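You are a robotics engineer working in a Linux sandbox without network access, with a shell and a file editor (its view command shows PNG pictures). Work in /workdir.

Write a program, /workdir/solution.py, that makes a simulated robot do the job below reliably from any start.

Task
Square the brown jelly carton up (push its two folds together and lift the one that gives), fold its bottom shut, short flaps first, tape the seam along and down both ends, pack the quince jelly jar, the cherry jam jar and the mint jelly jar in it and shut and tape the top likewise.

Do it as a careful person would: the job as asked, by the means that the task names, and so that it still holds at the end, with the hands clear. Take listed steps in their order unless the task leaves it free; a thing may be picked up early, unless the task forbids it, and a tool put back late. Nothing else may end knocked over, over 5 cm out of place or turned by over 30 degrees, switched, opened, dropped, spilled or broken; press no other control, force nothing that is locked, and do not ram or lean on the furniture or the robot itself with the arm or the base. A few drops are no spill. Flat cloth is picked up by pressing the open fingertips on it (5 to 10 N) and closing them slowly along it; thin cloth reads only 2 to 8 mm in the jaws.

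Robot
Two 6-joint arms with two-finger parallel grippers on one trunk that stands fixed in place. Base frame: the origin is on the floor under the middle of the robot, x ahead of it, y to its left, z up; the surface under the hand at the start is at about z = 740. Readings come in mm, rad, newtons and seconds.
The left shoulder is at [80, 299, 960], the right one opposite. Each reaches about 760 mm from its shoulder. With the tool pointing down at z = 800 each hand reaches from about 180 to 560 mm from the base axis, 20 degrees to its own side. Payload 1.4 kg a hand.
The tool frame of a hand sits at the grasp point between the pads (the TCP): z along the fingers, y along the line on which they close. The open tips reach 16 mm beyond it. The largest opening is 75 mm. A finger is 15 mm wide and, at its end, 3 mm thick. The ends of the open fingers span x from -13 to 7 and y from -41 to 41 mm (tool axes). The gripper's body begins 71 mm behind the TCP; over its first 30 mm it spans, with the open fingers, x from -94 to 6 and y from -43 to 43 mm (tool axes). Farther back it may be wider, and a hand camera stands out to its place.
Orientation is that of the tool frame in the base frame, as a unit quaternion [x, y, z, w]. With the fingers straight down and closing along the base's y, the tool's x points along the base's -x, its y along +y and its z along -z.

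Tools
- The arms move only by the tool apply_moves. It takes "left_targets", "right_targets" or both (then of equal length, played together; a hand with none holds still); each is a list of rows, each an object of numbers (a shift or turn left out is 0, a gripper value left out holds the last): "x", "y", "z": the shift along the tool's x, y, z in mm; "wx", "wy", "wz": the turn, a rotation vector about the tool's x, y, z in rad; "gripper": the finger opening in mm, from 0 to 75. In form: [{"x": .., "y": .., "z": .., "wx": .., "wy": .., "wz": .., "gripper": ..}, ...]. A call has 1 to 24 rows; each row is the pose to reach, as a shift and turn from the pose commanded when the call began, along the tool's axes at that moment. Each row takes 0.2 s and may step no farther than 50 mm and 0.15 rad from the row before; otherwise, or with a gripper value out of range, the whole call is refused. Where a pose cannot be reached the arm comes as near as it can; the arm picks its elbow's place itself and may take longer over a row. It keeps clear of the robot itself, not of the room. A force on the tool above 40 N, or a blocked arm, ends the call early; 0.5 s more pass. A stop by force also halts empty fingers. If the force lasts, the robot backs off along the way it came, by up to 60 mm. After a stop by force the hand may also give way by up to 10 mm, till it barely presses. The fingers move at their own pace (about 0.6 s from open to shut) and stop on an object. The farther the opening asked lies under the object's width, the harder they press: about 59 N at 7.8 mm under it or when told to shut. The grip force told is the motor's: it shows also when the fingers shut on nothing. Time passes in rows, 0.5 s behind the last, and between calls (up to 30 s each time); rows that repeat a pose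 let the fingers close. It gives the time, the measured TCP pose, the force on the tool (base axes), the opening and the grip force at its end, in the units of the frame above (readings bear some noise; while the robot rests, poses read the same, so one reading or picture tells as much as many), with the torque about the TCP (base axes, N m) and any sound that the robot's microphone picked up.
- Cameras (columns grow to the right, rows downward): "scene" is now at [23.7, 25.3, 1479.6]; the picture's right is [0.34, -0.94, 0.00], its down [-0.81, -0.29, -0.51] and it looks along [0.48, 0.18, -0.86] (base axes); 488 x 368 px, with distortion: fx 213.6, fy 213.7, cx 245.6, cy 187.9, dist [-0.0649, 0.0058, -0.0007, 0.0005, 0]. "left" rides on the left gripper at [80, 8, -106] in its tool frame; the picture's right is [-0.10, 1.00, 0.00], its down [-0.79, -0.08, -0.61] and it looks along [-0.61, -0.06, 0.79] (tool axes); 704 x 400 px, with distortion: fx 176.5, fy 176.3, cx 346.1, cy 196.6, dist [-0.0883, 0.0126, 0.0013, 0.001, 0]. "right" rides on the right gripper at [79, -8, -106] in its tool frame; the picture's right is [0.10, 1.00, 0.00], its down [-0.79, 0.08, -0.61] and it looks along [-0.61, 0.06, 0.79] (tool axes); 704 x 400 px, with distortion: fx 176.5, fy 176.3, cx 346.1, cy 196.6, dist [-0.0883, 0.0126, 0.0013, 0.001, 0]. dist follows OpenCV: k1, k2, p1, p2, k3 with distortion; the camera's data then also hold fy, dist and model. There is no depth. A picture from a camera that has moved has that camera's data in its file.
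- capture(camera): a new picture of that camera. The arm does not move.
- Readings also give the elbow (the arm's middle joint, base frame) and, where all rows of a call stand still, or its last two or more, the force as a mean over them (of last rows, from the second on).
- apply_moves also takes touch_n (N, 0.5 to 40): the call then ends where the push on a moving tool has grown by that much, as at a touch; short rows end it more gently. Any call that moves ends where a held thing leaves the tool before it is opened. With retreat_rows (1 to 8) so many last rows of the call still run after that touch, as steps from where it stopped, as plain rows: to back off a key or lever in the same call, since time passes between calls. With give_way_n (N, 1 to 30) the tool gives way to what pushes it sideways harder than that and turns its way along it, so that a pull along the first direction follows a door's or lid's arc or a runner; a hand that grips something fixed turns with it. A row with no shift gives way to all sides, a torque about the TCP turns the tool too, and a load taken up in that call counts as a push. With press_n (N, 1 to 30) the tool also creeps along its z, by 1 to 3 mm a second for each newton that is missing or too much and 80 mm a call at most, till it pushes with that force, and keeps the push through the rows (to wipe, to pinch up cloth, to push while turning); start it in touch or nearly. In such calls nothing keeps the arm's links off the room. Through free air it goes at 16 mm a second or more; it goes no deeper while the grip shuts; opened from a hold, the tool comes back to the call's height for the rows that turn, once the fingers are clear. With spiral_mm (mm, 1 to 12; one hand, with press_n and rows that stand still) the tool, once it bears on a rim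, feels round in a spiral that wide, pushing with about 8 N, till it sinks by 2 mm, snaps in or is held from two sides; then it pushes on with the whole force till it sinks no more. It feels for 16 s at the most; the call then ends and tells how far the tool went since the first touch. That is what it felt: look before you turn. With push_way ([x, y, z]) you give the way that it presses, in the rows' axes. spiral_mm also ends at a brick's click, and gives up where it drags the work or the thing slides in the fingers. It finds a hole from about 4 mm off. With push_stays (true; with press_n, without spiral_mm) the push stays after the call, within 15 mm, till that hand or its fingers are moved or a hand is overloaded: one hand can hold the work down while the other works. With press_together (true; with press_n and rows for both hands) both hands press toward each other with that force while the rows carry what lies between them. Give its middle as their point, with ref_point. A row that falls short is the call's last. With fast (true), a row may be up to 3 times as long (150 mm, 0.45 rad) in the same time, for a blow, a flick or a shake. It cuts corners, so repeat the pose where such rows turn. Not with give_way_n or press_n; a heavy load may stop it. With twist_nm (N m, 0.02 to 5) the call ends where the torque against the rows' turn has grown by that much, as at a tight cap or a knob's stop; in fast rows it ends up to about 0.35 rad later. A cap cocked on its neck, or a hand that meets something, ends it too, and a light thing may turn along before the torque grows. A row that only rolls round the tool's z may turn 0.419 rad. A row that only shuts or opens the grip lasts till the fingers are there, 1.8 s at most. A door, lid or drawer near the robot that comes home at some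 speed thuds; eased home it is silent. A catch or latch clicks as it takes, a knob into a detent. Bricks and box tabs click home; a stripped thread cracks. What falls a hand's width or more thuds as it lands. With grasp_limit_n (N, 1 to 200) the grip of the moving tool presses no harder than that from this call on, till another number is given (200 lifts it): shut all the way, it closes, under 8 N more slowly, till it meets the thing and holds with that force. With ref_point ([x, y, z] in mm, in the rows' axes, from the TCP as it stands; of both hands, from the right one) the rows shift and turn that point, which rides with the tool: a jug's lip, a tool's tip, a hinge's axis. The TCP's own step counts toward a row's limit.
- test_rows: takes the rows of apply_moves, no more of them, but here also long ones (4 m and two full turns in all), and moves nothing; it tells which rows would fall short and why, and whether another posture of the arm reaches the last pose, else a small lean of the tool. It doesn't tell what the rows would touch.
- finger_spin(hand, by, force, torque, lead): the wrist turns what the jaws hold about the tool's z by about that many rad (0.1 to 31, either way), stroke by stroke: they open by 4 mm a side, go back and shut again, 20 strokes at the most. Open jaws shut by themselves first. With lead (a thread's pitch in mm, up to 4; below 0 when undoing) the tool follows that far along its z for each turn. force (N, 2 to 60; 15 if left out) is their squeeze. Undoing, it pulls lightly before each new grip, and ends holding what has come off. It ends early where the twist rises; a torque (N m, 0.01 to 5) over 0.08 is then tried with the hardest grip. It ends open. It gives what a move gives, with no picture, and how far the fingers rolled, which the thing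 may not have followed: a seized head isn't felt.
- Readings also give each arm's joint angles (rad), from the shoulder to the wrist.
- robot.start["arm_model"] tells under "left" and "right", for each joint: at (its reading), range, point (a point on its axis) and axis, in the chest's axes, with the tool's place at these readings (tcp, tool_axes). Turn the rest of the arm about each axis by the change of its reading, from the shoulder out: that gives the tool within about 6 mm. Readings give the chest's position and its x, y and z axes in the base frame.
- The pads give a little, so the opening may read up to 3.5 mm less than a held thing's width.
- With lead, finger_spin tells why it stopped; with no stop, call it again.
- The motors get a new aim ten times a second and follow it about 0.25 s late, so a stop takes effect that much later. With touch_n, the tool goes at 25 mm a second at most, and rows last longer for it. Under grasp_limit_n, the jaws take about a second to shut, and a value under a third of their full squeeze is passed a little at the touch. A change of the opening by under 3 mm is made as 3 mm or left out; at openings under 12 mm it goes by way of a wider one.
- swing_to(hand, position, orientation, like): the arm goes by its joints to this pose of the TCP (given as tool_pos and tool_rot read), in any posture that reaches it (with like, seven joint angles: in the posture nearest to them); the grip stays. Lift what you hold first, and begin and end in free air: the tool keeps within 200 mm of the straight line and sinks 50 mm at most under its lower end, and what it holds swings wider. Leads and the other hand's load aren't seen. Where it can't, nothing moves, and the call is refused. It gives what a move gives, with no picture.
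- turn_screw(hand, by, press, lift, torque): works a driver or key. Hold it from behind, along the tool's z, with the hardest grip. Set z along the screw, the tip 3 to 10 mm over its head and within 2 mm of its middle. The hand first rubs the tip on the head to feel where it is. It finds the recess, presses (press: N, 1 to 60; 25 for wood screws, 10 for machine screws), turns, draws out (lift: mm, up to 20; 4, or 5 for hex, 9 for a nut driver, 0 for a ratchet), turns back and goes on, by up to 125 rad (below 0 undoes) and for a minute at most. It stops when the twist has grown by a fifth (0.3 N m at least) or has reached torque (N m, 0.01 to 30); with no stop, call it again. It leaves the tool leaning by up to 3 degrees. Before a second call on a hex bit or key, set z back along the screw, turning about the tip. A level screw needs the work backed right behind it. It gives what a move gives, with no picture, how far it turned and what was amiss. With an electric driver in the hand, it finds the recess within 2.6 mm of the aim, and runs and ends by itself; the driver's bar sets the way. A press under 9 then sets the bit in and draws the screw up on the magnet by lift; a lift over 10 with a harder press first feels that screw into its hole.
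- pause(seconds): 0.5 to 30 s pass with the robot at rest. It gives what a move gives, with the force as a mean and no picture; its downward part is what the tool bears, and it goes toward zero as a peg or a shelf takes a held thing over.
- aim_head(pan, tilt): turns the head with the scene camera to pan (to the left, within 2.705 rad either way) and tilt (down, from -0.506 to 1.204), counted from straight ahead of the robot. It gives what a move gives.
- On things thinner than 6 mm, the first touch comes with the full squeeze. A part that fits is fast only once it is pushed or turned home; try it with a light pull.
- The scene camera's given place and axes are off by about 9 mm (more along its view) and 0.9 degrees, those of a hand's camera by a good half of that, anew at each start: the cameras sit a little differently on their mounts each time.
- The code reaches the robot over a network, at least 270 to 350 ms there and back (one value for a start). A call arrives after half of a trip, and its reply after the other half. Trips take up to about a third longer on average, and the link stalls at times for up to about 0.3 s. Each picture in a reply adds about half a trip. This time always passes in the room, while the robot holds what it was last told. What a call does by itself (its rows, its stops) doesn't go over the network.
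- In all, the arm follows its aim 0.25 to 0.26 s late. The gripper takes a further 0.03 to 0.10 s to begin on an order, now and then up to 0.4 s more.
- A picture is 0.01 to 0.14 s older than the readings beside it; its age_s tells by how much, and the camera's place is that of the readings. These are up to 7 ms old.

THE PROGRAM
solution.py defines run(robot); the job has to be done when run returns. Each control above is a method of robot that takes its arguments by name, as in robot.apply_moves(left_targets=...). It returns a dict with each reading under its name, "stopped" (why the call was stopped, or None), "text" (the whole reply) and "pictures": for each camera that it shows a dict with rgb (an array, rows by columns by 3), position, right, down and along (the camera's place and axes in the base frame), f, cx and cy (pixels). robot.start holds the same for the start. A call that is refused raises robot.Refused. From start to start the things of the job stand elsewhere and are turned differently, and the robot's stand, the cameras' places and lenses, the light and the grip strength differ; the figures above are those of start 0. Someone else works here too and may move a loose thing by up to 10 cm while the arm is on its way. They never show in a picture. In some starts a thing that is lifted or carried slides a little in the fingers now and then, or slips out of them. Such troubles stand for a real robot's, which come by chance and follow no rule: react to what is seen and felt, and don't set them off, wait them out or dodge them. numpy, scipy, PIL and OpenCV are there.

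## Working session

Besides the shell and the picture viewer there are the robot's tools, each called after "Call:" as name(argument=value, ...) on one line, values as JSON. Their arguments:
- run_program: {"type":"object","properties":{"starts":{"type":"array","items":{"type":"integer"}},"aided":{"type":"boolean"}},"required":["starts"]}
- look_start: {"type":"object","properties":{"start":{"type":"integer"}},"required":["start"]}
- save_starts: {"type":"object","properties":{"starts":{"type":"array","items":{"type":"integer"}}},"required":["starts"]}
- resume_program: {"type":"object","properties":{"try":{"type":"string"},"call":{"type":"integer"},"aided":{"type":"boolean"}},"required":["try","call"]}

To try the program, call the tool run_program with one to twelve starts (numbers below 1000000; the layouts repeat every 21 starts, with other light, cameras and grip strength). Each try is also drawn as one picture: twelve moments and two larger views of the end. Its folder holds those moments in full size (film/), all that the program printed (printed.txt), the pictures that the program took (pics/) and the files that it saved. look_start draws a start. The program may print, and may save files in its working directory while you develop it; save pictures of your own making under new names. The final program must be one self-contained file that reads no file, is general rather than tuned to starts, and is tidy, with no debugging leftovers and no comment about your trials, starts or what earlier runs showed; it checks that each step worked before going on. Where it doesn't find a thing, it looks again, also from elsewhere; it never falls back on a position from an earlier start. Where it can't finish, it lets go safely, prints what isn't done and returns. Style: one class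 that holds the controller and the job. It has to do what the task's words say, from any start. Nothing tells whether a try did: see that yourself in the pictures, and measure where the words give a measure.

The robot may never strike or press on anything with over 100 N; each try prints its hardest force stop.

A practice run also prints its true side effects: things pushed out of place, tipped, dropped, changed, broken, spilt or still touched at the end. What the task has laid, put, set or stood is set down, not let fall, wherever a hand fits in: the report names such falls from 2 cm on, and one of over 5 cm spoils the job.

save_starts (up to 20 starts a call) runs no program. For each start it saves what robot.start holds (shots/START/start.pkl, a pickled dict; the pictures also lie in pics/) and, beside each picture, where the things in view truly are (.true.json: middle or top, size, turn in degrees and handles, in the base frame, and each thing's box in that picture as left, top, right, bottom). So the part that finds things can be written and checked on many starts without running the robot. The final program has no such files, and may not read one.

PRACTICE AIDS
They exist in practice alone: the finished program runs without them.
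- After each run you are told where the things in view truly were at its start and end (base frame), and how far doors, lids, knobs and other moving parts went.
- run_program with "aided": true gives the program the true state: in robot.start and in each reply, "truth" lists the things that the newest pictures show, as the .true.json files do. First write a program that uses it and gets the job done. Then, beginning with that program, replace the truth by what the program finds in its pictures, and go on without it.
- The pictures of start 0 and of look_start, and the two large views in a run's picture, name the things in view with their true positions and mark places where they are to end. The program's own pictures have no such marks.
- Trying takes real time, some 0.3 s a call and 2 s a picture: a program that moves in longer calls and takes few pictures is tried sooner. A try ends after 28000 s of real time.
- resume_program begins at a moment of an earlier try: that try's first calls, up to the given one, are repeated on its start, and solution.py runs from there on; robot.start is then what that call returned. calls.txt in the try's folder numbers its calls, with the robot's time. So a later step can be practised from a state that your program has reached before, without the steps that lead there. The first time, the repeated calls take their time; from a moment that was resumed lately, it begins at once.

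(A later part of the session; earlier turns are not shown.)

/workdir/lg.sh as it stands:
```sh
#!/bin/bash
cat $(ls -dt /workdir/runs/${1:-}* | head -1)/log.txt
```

Call:
resume_program(try="016_start6", call=68, aided=true)

```text
start 6: the program ran to its end; ended at 151 s after 25 calls; force stops 0; side effects: jelly carton right is still touched; picture: runs/017_start6/film.png
truly, at the start (base frame, mm): quince jelly jar middle [517.0, 249.0, 776.0], turned 7.0 degrees; brown jelly carton inside top [435.0, 36.0, 818.0], turned -104.0 degrees; cherry jam jar middle [635.0, -6.0, 776.0], turned -33.0 degrees; mint jelly jar middle [336.0, -267.0, 776.0], turned -78.0 degrees; brown jelly carton back bottom flap middle [356.0, -99.0, 751.0], turned to 0.0 degrees (shut 90.0, open 0.0); brown jelly carton left bottom flap middle [404.0, 80.0, 748.0], turned to 0.0 degrees (shut 90.0, open 0.0); brown jelly carton back wall middle [442.0, -121.0, 751.0], turned to 178.0 degrees (shut 90.0, open 0.0); brown jelly carton front bottom flap middle [392.0, 46.0, 742.0], turned to 0.0 degrees (shut 90.0, open 0.0); brown jelly carton left wall middle [487.0, 59.0, 748.0], turned to 2.0 degrees (shut 90.0, open 0.0); brown jelly carton back top flap middle [528.0, -142.0, 751.0], turned to 0.0 degrees (shut 90.0, open 0.0); brown jelly carton left top flap middle [569.0, 38.0, 748.0], turned to 0.0 degrees (shut 90.0, open 0.0); blue tape gun middle [539.0, -406.0, 769.0], turned 10.0 degrees
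truly, at the end (base frame, mm): quince jelly jar middle [300.0, 559.0, 776.0], turned 7.0 degrees; mint jelly jar middle [273.0, -598.0, 776.0], turned -79.0 degrees; brown jelly carton right wall middle [409.0, -75.0, 818.0], turned to 83.8 degrees (shut 90.0, open 0.0); brown jelly carton left wall middle [410.0, 149.0, 818.0], turned to 83.8 degrees (shut 90.0, open 0.0); brown jelly carton right bottom flap middle [324.0, -74.0, 818.0], turned to -0.0 degrees (shut 90.0, open 0.0); brown jelly carton left top flap middle [495.0, 149.0, 818.0], turned to -0.0 degrees (shut 90.0, open 0.0); brown jelly carton left bottom flap middle [325.0, 149.0, 818.0], turned to 0.0 degrees (shut 90.0, open 0.0); brown jelly carton right top flap middle [494.0, -75.0, 818.0], turned to -0.0 degrees (shut 90.0, open 0.0); brown jelly carton back wall middle [410.0, 29.0, 895.0], turned to 96.2 degrees (shut 90.0, open 0.0); brown jelly carton back bottom flap middle [321.0, 30.0, 895.0], turned to 0.0 degrees (shut 90.0, open 0.0); brown jelly carton back top flap middle [498.0, 29.0, 895.0], turned to 0.0 degrees (shut 90.0, open 0.0); brown jelly carton front bottom flap middle [321.0, 46.0, 742.0], turned to 0.1 degrees (shut 90.0, open 0.0); blue tape gun middle [539.0, -406.0, 769.0], turned 10.0 degrees
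truly, parts that move: brown jelly carton back bottom flap turns from 90 (shut) to 0 (open) degrees: 0 at the start, 0 to 0 on the way, 0 at the end; brown jelly carton left bottom flap turns from 90 (shut) to 0 (open) degrees: 0 at the start, 0 to 0 on the way, 0 at the end; brown jelly carton back wall turns from 90 (shut) to 0 (open) degrees: 178 at the start, 45 to 178 on the way, 96.2 at the end; brown jelly carton front bottom flap turns from 90 (shut) to 0 (open) degrees: 0 at the start, 0 to 0.1 on the way, 0.1 at the end; brown jelly carton left wall turns from 90 (shut) to 0 (open) degrees: 2 at the start, 2 to 135 on the way, 83.8 at the end; brown jelly carton back top flap turns from 90 (shut) to 0 (open) degrees: 0 at the start, 0 to 0 on the way, 0 at the end; brown jelly carton left top flap turns from 90 (shut) to 0 (open) degrees: 0 at the start, 0 to 0 on the way, -0 at the end; brown jelly carton right wall turns from 90 (shut) to 0 (open) degrees: 80.6 at the start, 39.1 to 135 on the way, 83.8 at the end
```

```bash
cd /workdir; ./lg.sh | cut -c1-100; ./v.py L 2 0.9 '*left' '*right'
```

```text
  CARTON [408.  50. 818.] X [-0.01 -1.    0.  ] Y [ 1.   -0.01  0.  ] open 82.7 bb=0 bt=0 fb=0 lb=0 
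#74 l [409 176 826] err [ 2  4 -4] [0 0 0] F [ 1  3 -1] [0 1 0] g 0.0
#74 r [401 -76 822] err [ 3 -4  1] [0 0 0] F [-1 -2  1] [ 0 -3  1] g 60.5
#75 l [409 177 826] err [ 1  0 -2] [0 0 0] F [-1  5  0] [0 6 0] g 0.0
#75 r [401 -77 822] err [ 3 -1  2] [0 0 0] F [ 1 -6 -1] [ 1 -6  1] g 60.5
  CARTON [409.  51. 819.] X [ 0.01 -1.   -0.  ] Y [1.   0.01 0.  ] open 88.3 bb=0 bt=0 fb=0 lb=0 lt=
#78 l [409 177 836] err [ 1  0 -3] [0 0 0] F [0 6 0] [ 1  6 -1] g 0.0
#78 r [401 -77 832] err [ 2 -1 -4] [0 0 0] F [ 1 -6 -2] [ 0 -6  0] g 60.5
  CARTON [408.  51. 821.] X [ 0.01 -1.    0.02] Y [ 1.    0.01 -0.  ] open 88.0 bb=0 bt=0 fb=0 lb=0 
#79 l [409 177 846] err [ 1  0 -3] [0 1 0] F [ 0  5 -1] [ 0  6 -1] g 0.0
#79 r [401 -77 842] err [ 1  0 -3] [0 0 0] F [ 0 -7  0] [ 0 -6  0] g 60.5
  CARTON [408.  51. 827.] X [ 0.   -1.    0.07] Y [1. 0. 0.] open 85.0 bb=0 bt=0 fb=0 lb=0 lt=-0 rb=
#80 l [409 177 856] err [ 1 -1 -4] [0 1 0] F [-2  5 -2] [ 1  5 -1] g 0.0
#80 r [401 -77 852] err [ 3  0 -2] [0 0 0] F [ 0 -5 -5] [ 1 -5  0] g 60.5
  CARTON [408.  51. 832.] X [ 0.01 -0.99  0.11] Y [1.   0.01 0.  ] open 81.9 bb=0 bt=0 fb=0 lb=0 lt=
[0.14, 5.82, -0.69] [0.64, -5.76, -1.27]
  CARTON [408.  51. 832.] X [ 0.01 -0.99  0.11] Y [1.   0.01 0.  ] open 81.8 bb=0 bt=0 fb=0 lb=0 lt=
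#82 l [409 177 826] err [ 3 -1  3] [0 0 0] F [0 7 2] [1 7 0] g 0.0
#82 r [401 -77 822] err [ 3 -1  1] [ 0  0 -1] F [ 0 -7  3] [ 1 -6  1] g 60.5
#83 l [409 192 826] err [-2 -3  0] [0 0 0] F [-5 -2  2] [ 0 -1 -1] g 0.0
#83 r [401 -92 822] err [ 2  0 -2] [0 0 0] F [ 0  1 -2] [0 1 0] g 60.5
  CARTON [408.  44. 818.] X [ 0. -1.  0.] Y [1. 0. 0.] open 83.4 bb=0 bt=0 fb=0 lb=0 lt=-0 rb=-0 rt=
#84 l [409 170 826] err [ 0  4 -4] [0 0 0] F [1 2 0] [0 1 0] g 0.0
#84 r [401 -82 823] err [ 3 -4 -1] [0 0 0] F [ 0 -1  1] [-1 -3  0] g 60.5
#85 l [409 171 826] err [ 1 -3 -1] [-1  1  0] F [-1 15  1] [ 1 14 -1] g 0.0
#85 r [401 -83 823] err [1 0 1] [0 0 0] F [ -1 -13  -2] [  0 -15   1] g 60.5
  CARTON [410.  43. 819.] X [-0. -1. -0.] Y [ 1. -0.  0.] open 89.3 bb=0 bt=0 fb=0 lb=0 lt=-0 rb=-0 
#88 l [409 171 836] err [ 1 -2 -2] [-1  0  0] F [ 2 13 -2] [ 1 13 -2] g 0.0
#88 r [401 -83 833] err [ 1  0 -3] [0 0 0] F [  1 -14  -2] [  0 -15  -1] g 60.5
  CARTON [411.  43. 822.] X [-0.01 -1.    0.02] Y [ 1.   -0.01 -0.01] open 88.3 bb=0 bt=0 fb=0 lb=0 
#89 l [409 171 846] err [ 0 -2 -3] [-1  0  0] F [ 0 12  0] [ 1 13 -2] g 0.0
#89 r [401 -83 843] err [ 3  0 -1] [0 0 0] F [  1 -13  -2] [  1 -14   0] g 60.5
  CARTON [412.  44. 828.] X [ 0.   -1.    0.08] Y [1. 0. 0.] open 84.2 bb=0 bt=0 fb=0 lb=0 lt=-0 rb=
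#90 l [409 171 856] err [ 0 -4 -2] [-1  0  0] F [-1 12  0] [ 1 13 -2] g 0.0
#90 r [401 -83 853] err [6 1 3] [ 0 -1  0] F [  2 -14   3] [  2 -13   1] g 60.5
  CARTON [413.  44. 836.] X [ 0.02 -0.99  0.15] Y [1.   0.02 0.  ] open 78.7 bb=0 bt=0 fb=0 lb=0 lt=
[-0.04, 12.14, -0.44] [1.36, -13.01, 0.35]
  CARTON [413.  44. 836.] X [ 0.02 -0.99  0.15] Y [1.   0.02 0.  ] open 78.6 bb=0 bt=0 fb=0 lb=0 lt=
#92 l [409 171 826] err [ 2 -3  4] [-1  0  0] F [-2 12  2] [ 0 15 -1] g 0.0
#92 r [401 -83 823] err [ 6 -1  2] [ 0  0 -1] F [  0 -14   2] [  2 -14   0] g 60.5
#93 l [409 186 826] err [ 1 -2 -1] [0 0 0] F [1 1 0] [ 0 -1 -1] g 0.0
#93 r [401 -98 823] err [ 4  1 -2] [0 0 0] F [ 2  1 -5] [ 1  3 -1] g 60.5
  CARTON [410.  37. 818.] X [-0. -1.  0.] Y [ 1. -0.  0.] open 83.9 bb=0 bt=0 fb=0 lb=0 lt=-0 rb=-0 
/workdir/runs/017_start6 4 (720, 1268, 3)
```

View /workdir/tmp/m.png

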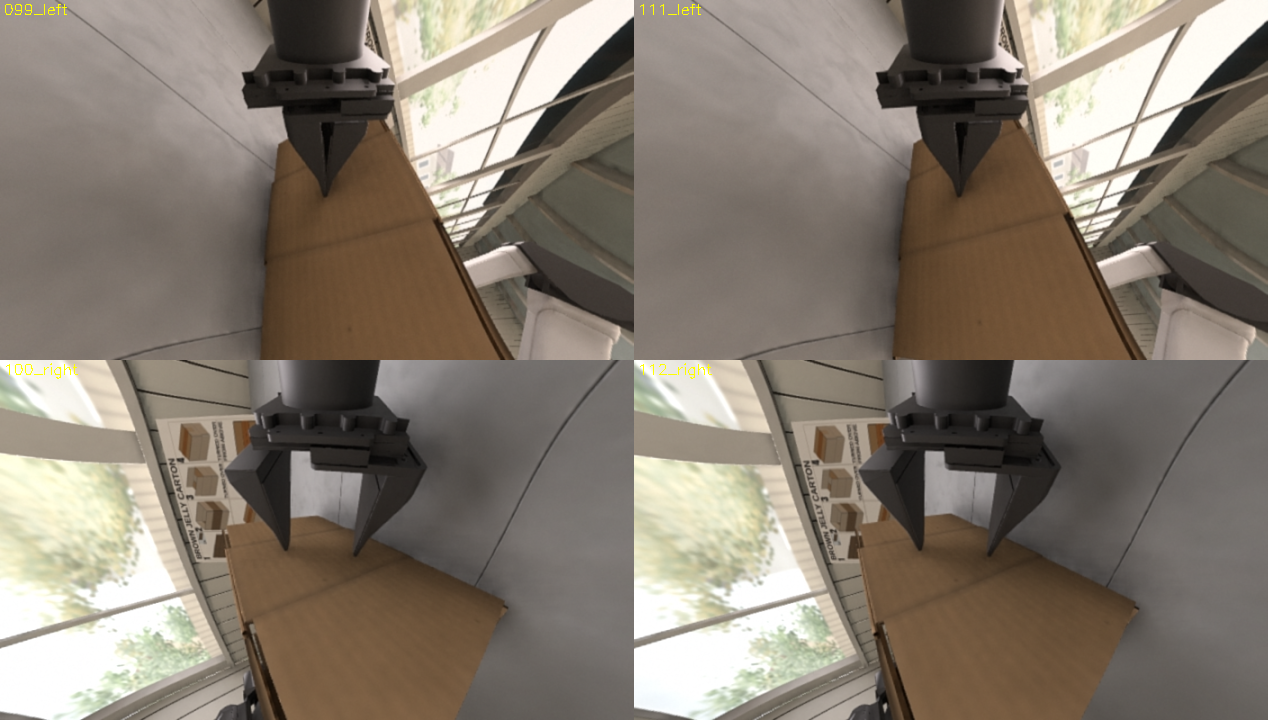

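```bash
cd /workdir && ls && ls dev runs && cat dev/kin.py dev/arm.py
```

```text
__pycache__
dev
lg.sh
mk.sh
pics
runs
shots
solution.py
start0
tmp
tools_mont.py
v.py
dev:
an.py
arm.py
base.py
cal.json
calib.py
calib2.py
calib3.py
e1.py
e10.py
e11.py
e12.py
e2.py
e3.py
e4.py
e5.py
e6.py
e7.py
e8.py
e9.py
kin.py
rep.py
s1.py
s2.py
tr.py
vis.py
vw.py

runs:
002_start1
003_start6
004_start6
005_start6
006_start27
006_start6
006_start8
007_start6
008_start6
009_start6
010_start6
011_start6
012_start6
013_start6
014_start6
015_start6
016_start6
017_start6
import numpy as np
from scipy.spatial.transform import Rotation as Rot

def unit(v):
    v=np.asarray(v,float); return v/np.linalg.norm(v)
def frame(z, y):
    z=unit(z); y=np.array(y,float); y=unit(y-z*(y@z))
    return np.column_stack([np.cross(y,z),y,z])
def rot(axis,deg):
    return Rot.from_rotvec(unit(axis)*np.radians(deg)).as_matrix()

def fk_model(m,q):
    p=np.array(m['tcp'],float); R=np.array(m['tool_axes'],float).T
    for i in reversed(range(7)):
        a=np.array(m['axis'][i],float)
        if not a.any(): continue
        T=Rot.from_rotvec(a/np.linalg.norm(a)*(q[i]-m['at'][i])).as_matrix(); o=np.array(m['point'][i])
        p=o+T@(p-o); R=T@R
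    return p+[0,0,960.1],R

LO=np.array([-2.583,-1.536,0.035,-1.536,0.035,-2.059]); HI=np.array([3.019,2.059,3.054,1.536,3.107,2.059])
def ik(hand,p,R):
    """joint angles and margin to the limits (negative = out of reach)"""
    s=1 if hand=='left' else -1
    W=np.asarray(p,float)-166.2*R[:,2]-44.2*R[:,0]-[60,300*s,960.1]
    az=np.arctan2(W[1],W[0]); r=np.array([np.cos(az),np.sin(az),0]); n=np.array([-r[1],r[0],0])
    z=R[:,2]
    pitch=np.arctan2(z@r,z[2])%(2*np.pi)
    d=np.sin(pitch)*r+np.cos(pitch)*np.array([0,0,1.])
    yaw=np.arcsin(np.clip(z@n,-1,1))
    P=np.array([W@r-20,W[2]])-74*np.array([np.sin(pitch),np.cos(pitch)])
    L1,L2=264.,np.hypot(245,60); D=np.linalg.norm(P)
    c=(D*D-L1*L1-L2*L2)/(2*L1*L2)
    e=np.arccos(np.clip(c,-1,1))
    q2=np.arctan2(P[0],P[1])-np.arctan2(L2*np.sin(e),L1+L2*np.cos(e))
    q3=e+np.arctan2(60,245)
    q4=pitch-q2-q3
    a5=np.cross(d,n)
    x0=-a5*-1
    x0=np.cross(n,d); y0=np.cross(z,x0)
    roll=np.arctan2(R[:,0]@y0,R[:,0]@x0)
    q=np.array([-s*az,q2,q3,q4,np.pi/2+s*yaw,-s*roll])
    m=min((q-LO).min(),(HI-q).min(),e-0.0 if c<=1 else (L1+L2-D)/100)
    return q,m
def fk(hand,q,links=False):
    s=1 if hand=='left' else -1
    az=-s*q[0]; r=np.array([np.cos(az),np.sin(az),0]); n=np.array([-r[1],r[0],0]); up=np.array([0,0,1.])
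    way=lambda a: np.sin(a)*r+np.cos(a)*up
    S=np.array([60,300*s,960.1])+20*r; E=S+264*way(q[1]); P=E+np.hypot(245,60)*way(q[1]+q[2]-np.arctan2(60,245))
    d=way(q[1]+q[2]+q[3]); W=P+74*d
    yaw=s*(q[4]-np.pi/2); z=d*np.cos(yaw)+n*np.sin(yaw)
    x0=np.cross(n,d); y0=np.cross(z,x0); roll=-s*q[5]
    x=x0*np.cos(roll)+y0*np.sin(roll)
    p=W+166.2*z+44.2*x; R=np.column_stack([x,np.cross(z,x),z])
    return (p,R,[S,E,P,W]) if links else (p,R)
if __name__=='__main__':
    import pickle
    s=pickle.load(open('/workdir/shots/0/start.pkl','rb'))
    rng=np.random.default_rng(0)
    for h in('left','right'):
        m=s['arm_model'][h]
        for k in range(4):
            q=np.array(m['at'])+rng.uniform(-.5,.5,7); q[2]=0
            p,R=fk_model(m,q)
            print(np.delete(q,2).round(3), (fk(h,np.delete(q,2))[0]-p).round(2),np.abs(fk(h,np.delete(q,2))[1]-R).max().round(4))
KP=np.array([80,80,80,20,14,12.]); GIVE=np.radians([0.06,0.06,0.06,0.6,1.1,1.0])
def rv(v): return Rot.from_rotvec(v).as_matrix()
def axes(hand,q):
    s=1 if hand=='left' else -1
    p,R,(S,E,P,W)=fk(hand,q,True); az=-s*q[0]; n=np.array([-np.sin(az),np.cos(az),0]); d=unit(W-P)
    return p,R,np.array([[60,300*s,900],S,E,P,W,W]),np.array([[0,0,-s],n,n,n,s*np.cross(d,n),-s*R[:,2]])
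def torques(hand,q,loads,own=False):
    """joint torques of forces [(point in tool axes, force in base axes)]"""
    p,R,O,A=axes(hand,q); tau=np.zeros(6)
    for pt,F in loads: tau+=(A*np.cross(p+R@np.asarray(pt,float)-O,F)).sum(1)/1000
    if own:
        for k,pt,m in((2,(O[1]+O[2])/2,1.4),(3,(O[2]+O[3])/2,1.0),(4,(O[3]+O[4])/2,.45),(5,O[4],.4),(6,O[4]+70*R[:,2],.7)):
            tau[:k]+=(A[:k]*np.cross(pt-O[:k],[0,0,-9.81*m])).sum(1)/1000
    return tau
class Model:
    def __init__(s,hand,x=None):
        s.h=hand; s.x=np.zeros(18) if x is None else np.array(x); s.o=np.array([60,300 if hand=='left' else -300,900.])
    def pose(s,q,loads=()):
        p,R=fk(s.h,q+s.x[:6]+GIVE*torques(s.h,q,loads,True)); B=rv(s.x[9:12])
        return s.o+B@(p-s.o)+s.x[6:9],B@R
    def joints(s,p,R,loads=()):
        B=rv(s.x[9:12]); q0,m=ik(s.h,s.o+B.T@(p-s.x[6:9]-s.o),B.T@R)
        return q0-s.x[:6]-GIVE*torques(s.h,q0,loads,True),m
    def camera(s,q,mount,loads=()):
        p,R=s.pose(q,loads); return p+R@(mount[0]+s.x[12:15]),R@rv(s.x[15:18])@mount[1]
```

```bash
cd /workdir && cat dev/base.py dev/tr.py mk.sh lg.sh v.py
```

```text
import json, pickle
HANDS=('left','right'); UP=np.array([0,0,1.])
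class Rec:
    def __init__(s,robot):
        s._r=robot; s.start=robot.start; s.Refused=robot.Refused; s._f=open('calls.pkl','wb'); s.n=0
        s._dump('start',{},robot.start)
    def _dump(s,name,kw,r):
        pickle.dump((name,kw,r),s._f); s._f.flush()
    def __getattr__(s,name):
        def f(**kw):
            r=getattr(s._r,name)(**kw); s.n+=1; s._dump(name,kw,r); return r
        return f
class Base:
    def __init__(s, robot, cal=None, resume=None):
        robot=Rec(robot); s.r=robot; s.last=robot.start; s.logf=open('log.txt','w'); s.take(robot.start)
        x=json.load(open('/workdir/dev/cal.json')).get(str(cal),{})
        s.model={h:Model(h,x.get(h)) for h in HANDS}; s.loads={h:[] for h in HANDS}; s.bias={h:np.zeros(6) for h in HANDS}; s.quiet=False
        if resume:
            import glob
            st=pickle.load(open(glob.glob('/workdir/runs/%s*/state_%s.pkl'%resume)[0],'rb')); s.cmd,s.goal,s.loads,s.bias,s.mem,s.r.n,s.last=st
        else:
            s.cmd={h:s.meas(h) for h in HANDS}; s.goal={h:s.pose(h) for h in HANDS}; s.mem={}
    def save(s,name):
        s.log('SAVE',name,'call',s.r.n); pickle.dump((s.cmd,s.goal,s.loads,s.bias,s.mem,s.r.n,s.last),open('state_%s.pkl'%name,'wb'))
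    def log(s,*a):
        print(*a,file=s.logf,flush=True)
    def meas(s,h):
        return np.array(s.last[h+'_tool_pos']),Rot.from_quat(s.last[h+'_tool_rot']).as_matrix()
    def q(s,h): return ik(h,*s.meas(h))[0]
    def pose(s,h): return s.model[h].pose(s.q(h),s.loads[h])
    def force(s,h):
        q=s.q(h); tau=KP*(q-ik(h,*s.cmd[h])[0])-torques(h,q,s.loads[h])
        J=np.array([torques(h,q,[((0,0,10),e)]) for e in np.eye(3)]).T; W=1/np.array([.4,.5,.5,.2,.06,.06])
        return np.linalg.lstsq(J*W[:,None],tau*W,rcond=None)[0]
    def report(s,hs):
        extra=[l for l in s.last['text'].split('\n') if not l.startswith(('left_','right_','chest','head','clock')) and 'joints allow' not in l]
        for h in hs:
            p,R=s.pose(h); pc,Rc=s.goal[h]
            if not s.quiet: s.log('#%d'%s.r.n,h[0],pc.round().astype(int),'err',(p-pc).round().astype(int),np.degrees(Rot.from_matrix(R@Rc.T).as_rotvec()).round().astype(int),'F',np.round(s.last[h+'_ft_force']).astype(int),s.force(h).round().astype(int),'g',s.last[h+'_grip_width'])
        if extra or s.last['stopped']: s.log('   !!',s.last['stopped'],extra)
    def path(s,paths,step=36,astep=0.12,**kw):
        """paths: hand -> list of (p,R,grip[,push]) waypoints of equal length; push = (point in tool axes, force exerted)"""
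        hs=list(paths); cur={h:s.goal[h] for h in hs}; dense={h:[] for h in hs}
        for k in range(len(paths[hs[0]])):
            n=1
            for h in hs:
                p,R=paths[h][k][:2]
                n=max(n,np.ceil(np.linalg.norm(np.array(p)-cur[h][0])/step),np.ceil(Rot.from_matrix(cur[h][1].T@R).magnitude()/astep))
            n=int(n)
            for h in hs:
                p,R,g=paths[h][k][:3]; p=np.array(p,float); p0,R0=cur[h]; w=Rot.from_matrix(R0.T@R).as_rotvec()
                loads=s.loads[h]+[(pt,-np.array(F,float)) for pt,F in paths[h][k][3:]]
                for i in range(1,n+1):
                    pp,RR=p0+(p-p0)*i/n,R0@rv(w*i/n); q,m=s.model[h].joints(pp,RR,loads)
                    q=q-torques(h,q,loads)/KP+s.bias[h]
                    m=min(m,(q-LO).min(),(HI-q).min())
                    if m<0: s.log('LIMIT',h,pp.round(),q.round(2),round(m,2)); q=np.clip(q,LO+.01,HI-.01)
                    dense[h].append((q,g))
                cur[h]=(p,R)
        rows={h:[] for h in hs}; prev={h:ik(h,*s.cmd[h])[0] for h in hs}
        for k in range(len(dense[hs[0]])):
            n=1
            for h in hs:
                a,b=fk(h,prev[h]),fk(h,dense[h][k][0])
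                n=int(max(n,np.ceil(np.linalg.norm(a[0]-b[0])/45),np.ceil(Rot.from_matrix(a[1].T@b[1]).magnitude()/.14)))
            for h in hs:
                q,g=dense[h][k]; rows[h]+=[(*fk(h,prev[h]+(q-prev[h])*i/n),g) for i in range(1,n+1)]; prev[h]=q
        s.goal.update(cur); N=len(rows[hs[0]])
        for a in range(0,N,24):
            args={}
            for h in hs:
                p0,R0=s.cmd[h]; args[h+'_targets']=L=[]
                for p,R,g in rows[h][a:a+24]:
                    row=dict(zip(['x','y','z','wx','wy','wz'],map(float,np.r_[R0.T@(p-p0),Rot.from_matrix(R0.T@R).as_rotvec()])))
                    if g is not None: row['gripper']=float(g)
                    L.append(row)
            s.last=s.r.apply_moves(**args,**kw); s.take(s.last)
            for h in hs: s.cmd[h]=rows[h][a:a+24][-1][:2]
            bad=s.last['stopped'] or 'out of reach' in s.last['text']
            if bad or a+24>=N: s.report(hs)
            if bad:
                for h in hs: s.cmd[h]=s.meas(h); s.goal[h]=s.pose(h)
                return False
        return True
    def joint(s,h,p,R,g=None,**kw):
        M=s.model[h]; q0=M.joints(*s.goal[h])[0]; q1,m=M.joints(np.array(p,float),R)
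        if m<0: s.log('UNREACHABLE',h,p,q1); return False
        n=1
        while True:
            P=[M.pose(q0+(q1-q0)*i/n) for i in range(n+1)]
            if all(np.linalg.norm(a[0]-b[0])<42 and Rot.from_matrix(a[1].T@b[1]).magnitude()<0.13 for a,b in zip(P,P[1:])): break
            n+=1
        return s.path({h:[(*x,g) for x in P[1:]]},step=44,astep=0.135,**kw)
    def move(s,h,p,R=None,g=None,push=None,**kw):
        return s.path({h:[(p,s.goal[h][1] if R is None else R,g)+((push,) if push else ())]},**kw)
    def settle(s,*hs):
        for h in hs: s.bias[h]=s.bias[h]+0.7*(s.model[h].joints(*s.goal[h],s.loads[h])[0]-s.q(h))
        s.path({h:[(*s.goal[h],None)] for h in hs})
    def grip(s,h,g,**kw):
        return s.path({h:[(*s.goal[h],g)]*2},**kw)
    def look(s,*cams):
        for cam in cams:
            r=s.r.capture(camera=cam); s.take(r)
        return r['pictures'][cam]
    def take(s,r):
        s.truth={t['name'].replace('brown jelly carton ','') :t for t in r.get('truth',[])}
    def angles(s):
        s.log('  ANG',' '.join('%s=%d'%(''.join(w[0] for w in k.split()),t['now']) for k,t in sorted(s.truth.items()) if 'now' in t),*[(t['centre'],t['yaw'],t['tilt']) for k,t in s.truth.items() if k=='brown jelly carton'])
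DOWN=frame([0,0,-1],[0,1,0])
def carry(c,h,a,b,R=DOWN,R2=DOWN,z=775):
    c.joint(h,[*a,880],R,75); c.move(h,[*a,z]); c.grip(h,0,grasp_limit_n=35); c.move(h,[*a,880]); c.joint(h,[*b,880],R2); c.log('grip',c.last[h+'_grip_width']); c.move(h,[*b,z+1],step=20); c.grip(h,75,grasp_limit_n=200); c.move(h,[*b,900])
def side(s,tilt,u=np.array([0,-1.,0])):
    t=np.radians(tilt); z=s*u*np.sin(t)-UP*np.cos(t); x=-np.cross(UP,u)
    return np.column_stack([x,np.cross(z,x),z])
def tcp(tip,R): return np.array(tip,float)-16*R[:,2]
TIP=(0,0,15)
WALLS=('front','right','back','left')
def true_carton(c):
    """centre, axes (x along the long walls, y to the top, z from front to back), wall angle, flap angles from the truth"""
    T=c.truth; a=[T[k]['now'] if k!='back wall' else 180-T[k]['now'] for k in('left wall','right wall','back wall') if k in T]
    t=np.radians(a[0] if a else c.mem.get('open',90)); e=np.array([np.cos(t),0,np.sin(t)]); X=np.array([1.,0,0]); Y=np.array([0,1.,0])
    mid={'front':-75*e,'right':110*X,'back':75*e,'left':-110*X}; A=[];B=[]
    for k,m in mid.items():
        h=50.5 if k in('front','back') else 46.75
        if k+' wall' in T: A.append(m*1.015); B.append(T[k+' wall']['centre'])
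        for e2,sg in(('bottom',-1),('top',1)):
            n='%s %s flap'%(k,e2)
            if n in T: A.append(m+sg*h*Y); B.append(T[n]['pivot'])
    if 'brown jelly carton' in T: A.append(mid['front']); B.append(T['brown jelly carton']['centre'])
    A=np.array(A);B=np.array(B); R=Rot.align_vectors(B-B.mean(0),A-A.mean(0))[0].as_matrix(); o=B.mean(0)-R@A.mean(0)
    c.mem['open']=np.degrees(t)
    c.log('  CARTON',o.round(),'X',R[:,0].round(2),'Y',R[:,1].round(2),'open %.1f'%np.degrees(t),' '.join('%s=%.0f'%(''.join(w[0] for w in k.split()[:2]),v['now']) for k,v in sorted(T.items()) if 'flap' in k))
    return o,R,np.degrees(t)
ROLLER=np.array([141.5,-50.5,0]); GUN_COM=np.array([10,-3,0.])
def gun_grip(tau,flip,gx,gz=-5):
    a=np.radians(tau); z=np.array([np.sin(a),0,-np.cos(a)]); R=frame(z,[0,-1 if flip else 1,0])
    return np.array([gx,-17.5,gz]),R
def gun_axes(d,theta):
    t=np.radians(theta); X=-UP*np.cos(t)-d*np.sin(t); Y=-d*np.cos(t)+UP*np.sin(t)
    return np.column_stack([X,Y,np.cross(X,Y)])
def gun_wp(c,roller,G,F=None):
    pg,Rg=c.mem['grip']; w=(roller+G@(pg-ROLLER),G@Rg,None)
    return w if F is None else w+((Rg.T@(ROLLER-pg),F),)
def gun_now(c,h='left'):
    """roller, axes, force on the roller"""
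    pg,Rg=c.mem['grip']; q=c.q(h); pt=Rg.T@(ROLLER-pg)
    tau=KP*(q-ik(h,*c.cmd[h])[0])-torques(h,q,c.loads[h])
    J=np.array([torques(h,q,[(pt,e)]) for e in np.eye(3)]).T; W=1/np.array([.4,.5,.5,.2,.08,.08])
    F=np.linalg.lstsq(J*W[:,None],tau*W,rcond=None)[0]
    p,R=c.model[h].pose(q,c.loads[h]+[(pt,F)]); G=R@Rg.T
    T=c.truth.get('blue tape gun')
    c.log('  ROLLER',(p+R@pt).round(),'X',G[:,0].round(2),'F',F.round(1),'g',c.last[h+'_grip_width'],'ctr',(p-G@pg).round(),T and T['centre'],T and ('h',(p+G@([-93,-17.5,0]-pg)).round(),T['handles'][0]))
    return p+R@pt,G,F
def take_gun(c,h,g,G,grip):
    p,R=g+G@grip[0],G@grip[1]
    c.joint(h,p+[0,0,100],R,60); c.move(h,p); c.grip(h,0,grasp_limit_n=200)
    c.mem['grip']=grip; c.loads[h]=[(grip[1].T@(GUN_COM-grip[0]),np.array([0,0,-4.5]))]
    c.move(h,p+[0,0,40],step=15); c.move(h,p+[0,0,110])
def put_gun(c,h,g,G):
    grip=c.mem['grip']; p,R=g+G@grip[0],G@grip[1]
    c.joint(h,p+[0,0,100],R); c.move(h,p+[0,0,15]); c.loads[h]=[]; c.move(h,p,step=8); c.grip(h,60); c.move(h,p+[0,0,110])
def true_gun(c):
    T=c.truth['blue tape gun']; c.log('  GUN',T); return np.array(T['centre'],float),rot(UP,T['yaw'])
def dirn(psi): return np.array([np.cos(np.radians(psi)),np.sin(np.radians(psi)),0])
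def both(c,*W,**kw): return c.path({h:[w[h] for w in W] for h in W[0]},**kw)
def lean(d,deg):
    """fingers pointing down, leaning toward d"""
    return d*np.sin(np.radians(deg))-UP*np.cos(np.radians(deg))
def turn(c,o,X,lift,drop,half=113):
    fw=np.cross(UP,X)
    def hands(a,lift,gap,F):
        Q=rot(-X,a+38); m=o+lift*UP
        RR=frame(unit(-X+0.5*(Q@fw)),Q@UP); RL=side(1,60,X)
        return {'left':(tcp(m-(half+gap)*X,RL),RL,0,(TIP,F*X)),'right':(tcp(m+(half+gap)*X,RR),RR,60,(TIP,-F*X))}
    w=hands(0,0,40,0)
    for h in HANDS: c.joint(h,w[h][0]+[0,0,100],w[h][1],w[h][2])
    both(c,w); both(c,hands(0,0,-1,0),step=15); both(c,hands(0,0,0,6)); true_carton(c)
    both(c,hands(0,lift,0,6)); true_carton(c)
    both(c,*[hands(a,lift,0,6) for a in range(15,91,15)]); true_carton(c); c.look('scene')
    both(c,hands(90,drop+15,0,6)); both(c,hands(90,drop,0,6),step=6); true_carton(c); both(c,hands(90,drop,0,0),hands(90,drop,40,0),step=15); c.look('scene'); return true_carton(c)
#!/bin/bash
cd /workdir; (sed '/^if __name__/,$d' dev/kin.py; cat dev/arm.py dev/base.py; cat "$@") > solution.py; python3 -m py_compile solution.py
#!/bin/bash
cat $(ls -dt /workdir/runs/${1:-}* | head -1)/log.txt
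#!/usr/bin/env python3
"""v.py run cols scale name[:x0,y0,x1,y1] ...  (hand pictures are turned by 180 degrees; crop applies after turning)"""
import sys,glob,cv2,numpy as np
run=sorted(glob.glob('/workdir/runs/%s*'%sys.argv[1]))[-1] if sys.argv[1]!='L' else sorted(glob.glob('/workdir/runs/*'),key=lambda x:int(x.split('/')[-1].split('_')[0]))[-1]
cols=int(sys.argv[2]); sc=float(sys.argv[3]); ims=[]
for a in sys.argv[4:]:
    n,_,crop=a.partition(':')
    for f in sorted(glob.glob(run+'/pics/'+n+'*.png')) or sorted(glob.glob(run+'/'+n+'*.png')):
        if '000_' in f and n.startswith('*'): continue
        i=cv2.imread(f)
        if '/pics/' in f and 'scene' not in f: i=cv2.rotate(i,cv2.ROTATE_180)
        if crop:
            x0,y0,x1,y1=map(int,crop.split(',')); i=i[y0:y1,x0:x1]
        i=cv2.resize(i,None,fx=sc,fy=sc,interpolation=cv2.INTER_CUBIC if sc>1 else cv2.INTER_AREA)
        cv2.putText(i,f.split('/')[-1][:-4],(3,14),cv2.FONT_HERSHEY_SIMPLEX,0.5,(0,255,255),1)
        ims.append(i)
h=max(i.shape[0] for i in ims); w=max(i.shape[1] for i in ims); rows=(len(ims)+cols-1)//cols
M=np.zeros((rows*h,min(cols,len(ims))*w,3),np.uint8)
for k,i in enumerate(ims):
    r,c=divmod(k,cols); M[r*h:r*h+i.shape[0],c*w:c*w+i.shape[1]]=i
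cv2.imwrite('/workdir/tmp/m.png',M); print(run,len(ims),M.shape)
```

```bash
cd /workdir && cat dev/e5.py dev/e11.py dev/e12.py dev/e10.py
```

```text
def run(robot):
    c=Base(robot,6,('008','ready'))
    u=np.array([0,-1.,0]); o=np.array([408,66,740.]); RL=side(1,50); RR=side(-1,50)
    def ang():
        T=c.truth; c.log('   ',[(k,T[k]['now'],T[k]['centre']) for k in('left wall','back wall') if k in T]); return T['left wall']['now']
    def wp(t,f,r=150,out=1):
        t=np.radians(t); e=u*np.cos(t)+UP*np.sin(t); n=u*np.sin(t)-UP*np.cos(t)
        return (tcp(o-111*u+1*UP,RL),RL,0,(TIP,f*u-UP)),(tcp(o+110*u+3*UP+(r+1)*e+out*n,RR),RR,0,(TIP,-f*u))
    def go(*W,**kw): c.path({'left':[w[0] for w in W],'right':[w[1] for w in W]},**kw)
    go(wp(1.5,3),wp(1.5,10)); go(wp(6,12)); ang()
    for f in(15,18,21,24,27,30):
        go(wp(6,f))
        if ang()>3.5: break
    go(wp(7,10),wp(10,7),wp(15,5)); ang()
    go(wp(25,4),wp(35,4)); ang(); c.look('scene','right')
    go(wp(45,3,148,3),wp(55,3,145,4),wp(65,3,140,5)); ang()
    go(wp(65,0,140,30)); ang(); c.last=c.r.pause(seconds=3); c.take(c.last); ang()
    go(wp(60,0,125,5),wp(70,2,125,5),wp(80,2,125,5),wp(90,2,125,5),wp(100,2,125,5)); ang(); c.look('scene','right','left')
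    go(wp(90,0,125,25)); ang(); c.last=c.r.pause(seconds=3); c.take(c.last); ang(); c.look('scene'); c.angles()
    c.save('square')
def run(robot):
    c=Base(robot,6,('010','square')); c.quiet=True
    c.move('right',c.goal['right'][0]+[0,-40,60]); o,C,t=true_carton(c); u=C[:,0].copy(); u[2]=0
    f=o-75*(u*np.cos(np.radians(t))+UP*np.sin(np.radians(t))); f[2]=743
    RL=side(1,58,u)
    def fork(a,out=0,Fr=0,Ft=0):
        t=np.radians(a); e=u*np.cos(t)+UP*np.sin(t); n=u*np.sin(t)-UP*np.cos(t); b=unit(e+u)
        R=side(-1,min(62,90-a/2),u); corner=f+110*u+150*e+3/np.sin(t/2)*b
        return (tcp(corner-(12/np.tan(t/2)-out)*b,R),R,24,(TIP,-Fr*e-Ft*n))
    c.path({'left':[(tcp(f-114*u+0*UP,RL),RL,0)],'right':[fork(t,50)]}); c.path({'right':[fork(t,0)]},step=15); c.look('right')
    c.path({'right':[fork(a,0,1,min(3,1+(a-t)/20)) for a in np.linspace(t,80,6)]+[fork(a,0,4,3) for a in(90,98,106)]}); true_carton(c)
    c.move('left',tcp(f-215*u+25*UP,RL)); true_carton(c)
    c.path({'right':[fork(a,0,4,3) for a in(114,122)]}); c.move('left',tcp(f-290*u+60*UP,side(1,35,u)),side(1,35,u))
    c.path({'right':[fork(a,0,3,3) for a in(130,136,141)]}); true_carton(c); c.look('scene'); c.log(c.force('right'))
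    c.path({'right':[fork(a,0,2,(a-90)/20) for a in(130,120,110,100,90)]+[fork(88,0),fork(85,50)]}); o,C,t=true_carton(c)
    c.save('square2')
    X=C[:,0].copy(); X[2]=0
    c.move('right',c.goal['right'][0]+[0,-120,0]); c.move('left',c.goal['left'][0]+[0,0,100])
    o,C,t=turn(c,o,X,95,48)
    c.save('stood')
    c.path({h:[(c.goal[h][0]+[0,0,130],c.goal[h][1],0)] for h in HANDS})
    X=C[:,0].copy(); X[2]=0
    def short(a,out=0,r=58,F=0):
        w={}
        for h,s in(('left',1),('right',-1)):
            t=np.radians(a); i=s*X; way=UP*np.cos(t)+i*np.sin(t); n=UP*np.sin(t)-i*np.cos(t)
            z=lean(i,np.interp(a,[0,90,140],[50,35,25])); R=frame(z,np.cross(z,-i))
            w[h]=(tcp(o+46.75*UP-110*i+r*way+(5+out)*n,R),R,0,(TIP,-F*n))
        return w
    w=short(0,30)
    for h in HANDS: c.joint(h,*w[h][:3])
    c.quiet=False
    for A in((0,15,30,45),(60,75,90),(105,120)):
        both(c,*[short(a,F=min(3,a/20)) for a in A]); true_carton(c)
    both(c,short(100),short(80),short(70,10),short(50,20,70)); true_carton(c); c.look('scene')
    both(c,*[short(a,F=min(3,a/30)) for a in(60,80,100,120,130,140)]); true_carton(c); c.look('scene')
    both(c,short(120),short(100),short(80),short(70,10),short(50,20,70)); true_carton(c); c.look('scene')
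    c.save('shorts')
def run(robot):
    c=Base(robot,6,('016','square2')); c.quiet=True
    o,C,t=true_carton(c); X=C[:,0].copy(); X[2]=0; half=113
    c.move('right',c.goal['right'][0]+[0,-120,0]); c.move('left',c.goal['left'][0]+[0,0,100])
    fw=np.cross(UP,X)
    def hands(a,lift,gap,F):
        Q=rot(-X,a+38); m=o+lift*UP
        RR=frame(unit(-X+0.5*(Q@fw)),Q@UP); RL=side(1,60,X)
        return {'left':(tcp(m-(half+gap)*X,RL),RL,0,(TIP,F*X)),'right':(tcp(m+(half+gap)*X,RR),RR,60,(TIP,-F*X))}
    w=hands(0,0,40,0)
    for h in HANDS: c.joint(h,w[h][0]+[0,0,100],w[h][1],w[h][2])
    both(c,w); c.quiet=False
    for F in(6,14):
        both(c,hands(0,0,-1,0),step=15); both(c,hands(0,0,0,F)); true_carton(c); c.look('left','right')
        for z in(10,20,30):
            both(c,hands(0,z,0,F),step=4); true_carton(c)
        c.last=c.r.pause(seconds=2); c.take(c.last); c.log(c.last['left_mean force'],c.last['right_mean force']); true_carton(c)
        both(c,hands(0,0,0,F),step=5); both(c,hands(0,0,15,0)); o,C,t=true_carton(c)
def run(robot):
    c=Base(robot,6,('014','hover')); c.quiet=True
    d=dirn(75); r=np.array([400,-110,765.])
    R=c.goal['right'][1]; t=np.array([505,-160,753.])
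    c.move('right',tcp(t+30*UP,R)); c.move('right',tcp(t-2*UP,R)); c.move('right',tcp(t,R),push=(TIP,-10*UP))
    for th,F in((45,12),(0,18),(70,8),(-25,10),(-38,10)):
        G=gun_axes(d,th); c.log('theta',th)
        c.path({'left':[gun_wp(c,r+30*UP,G),gun_wp(c,r,G),gun_wp(c,r,G,-F*UP)]},step=15); c.last=c.r.pause(seconds=2); gun_now(c)
        c.path({'left':[gun_wp(c,r+50*d,G,-F*UP+0.4*F*d)]},step=6); gun_now(c)
        c.path({'left':[gun_wp(c,r+55*d+20*UP,G)]},step=10); p,G,f=gun_now(c); c.look('right')
```

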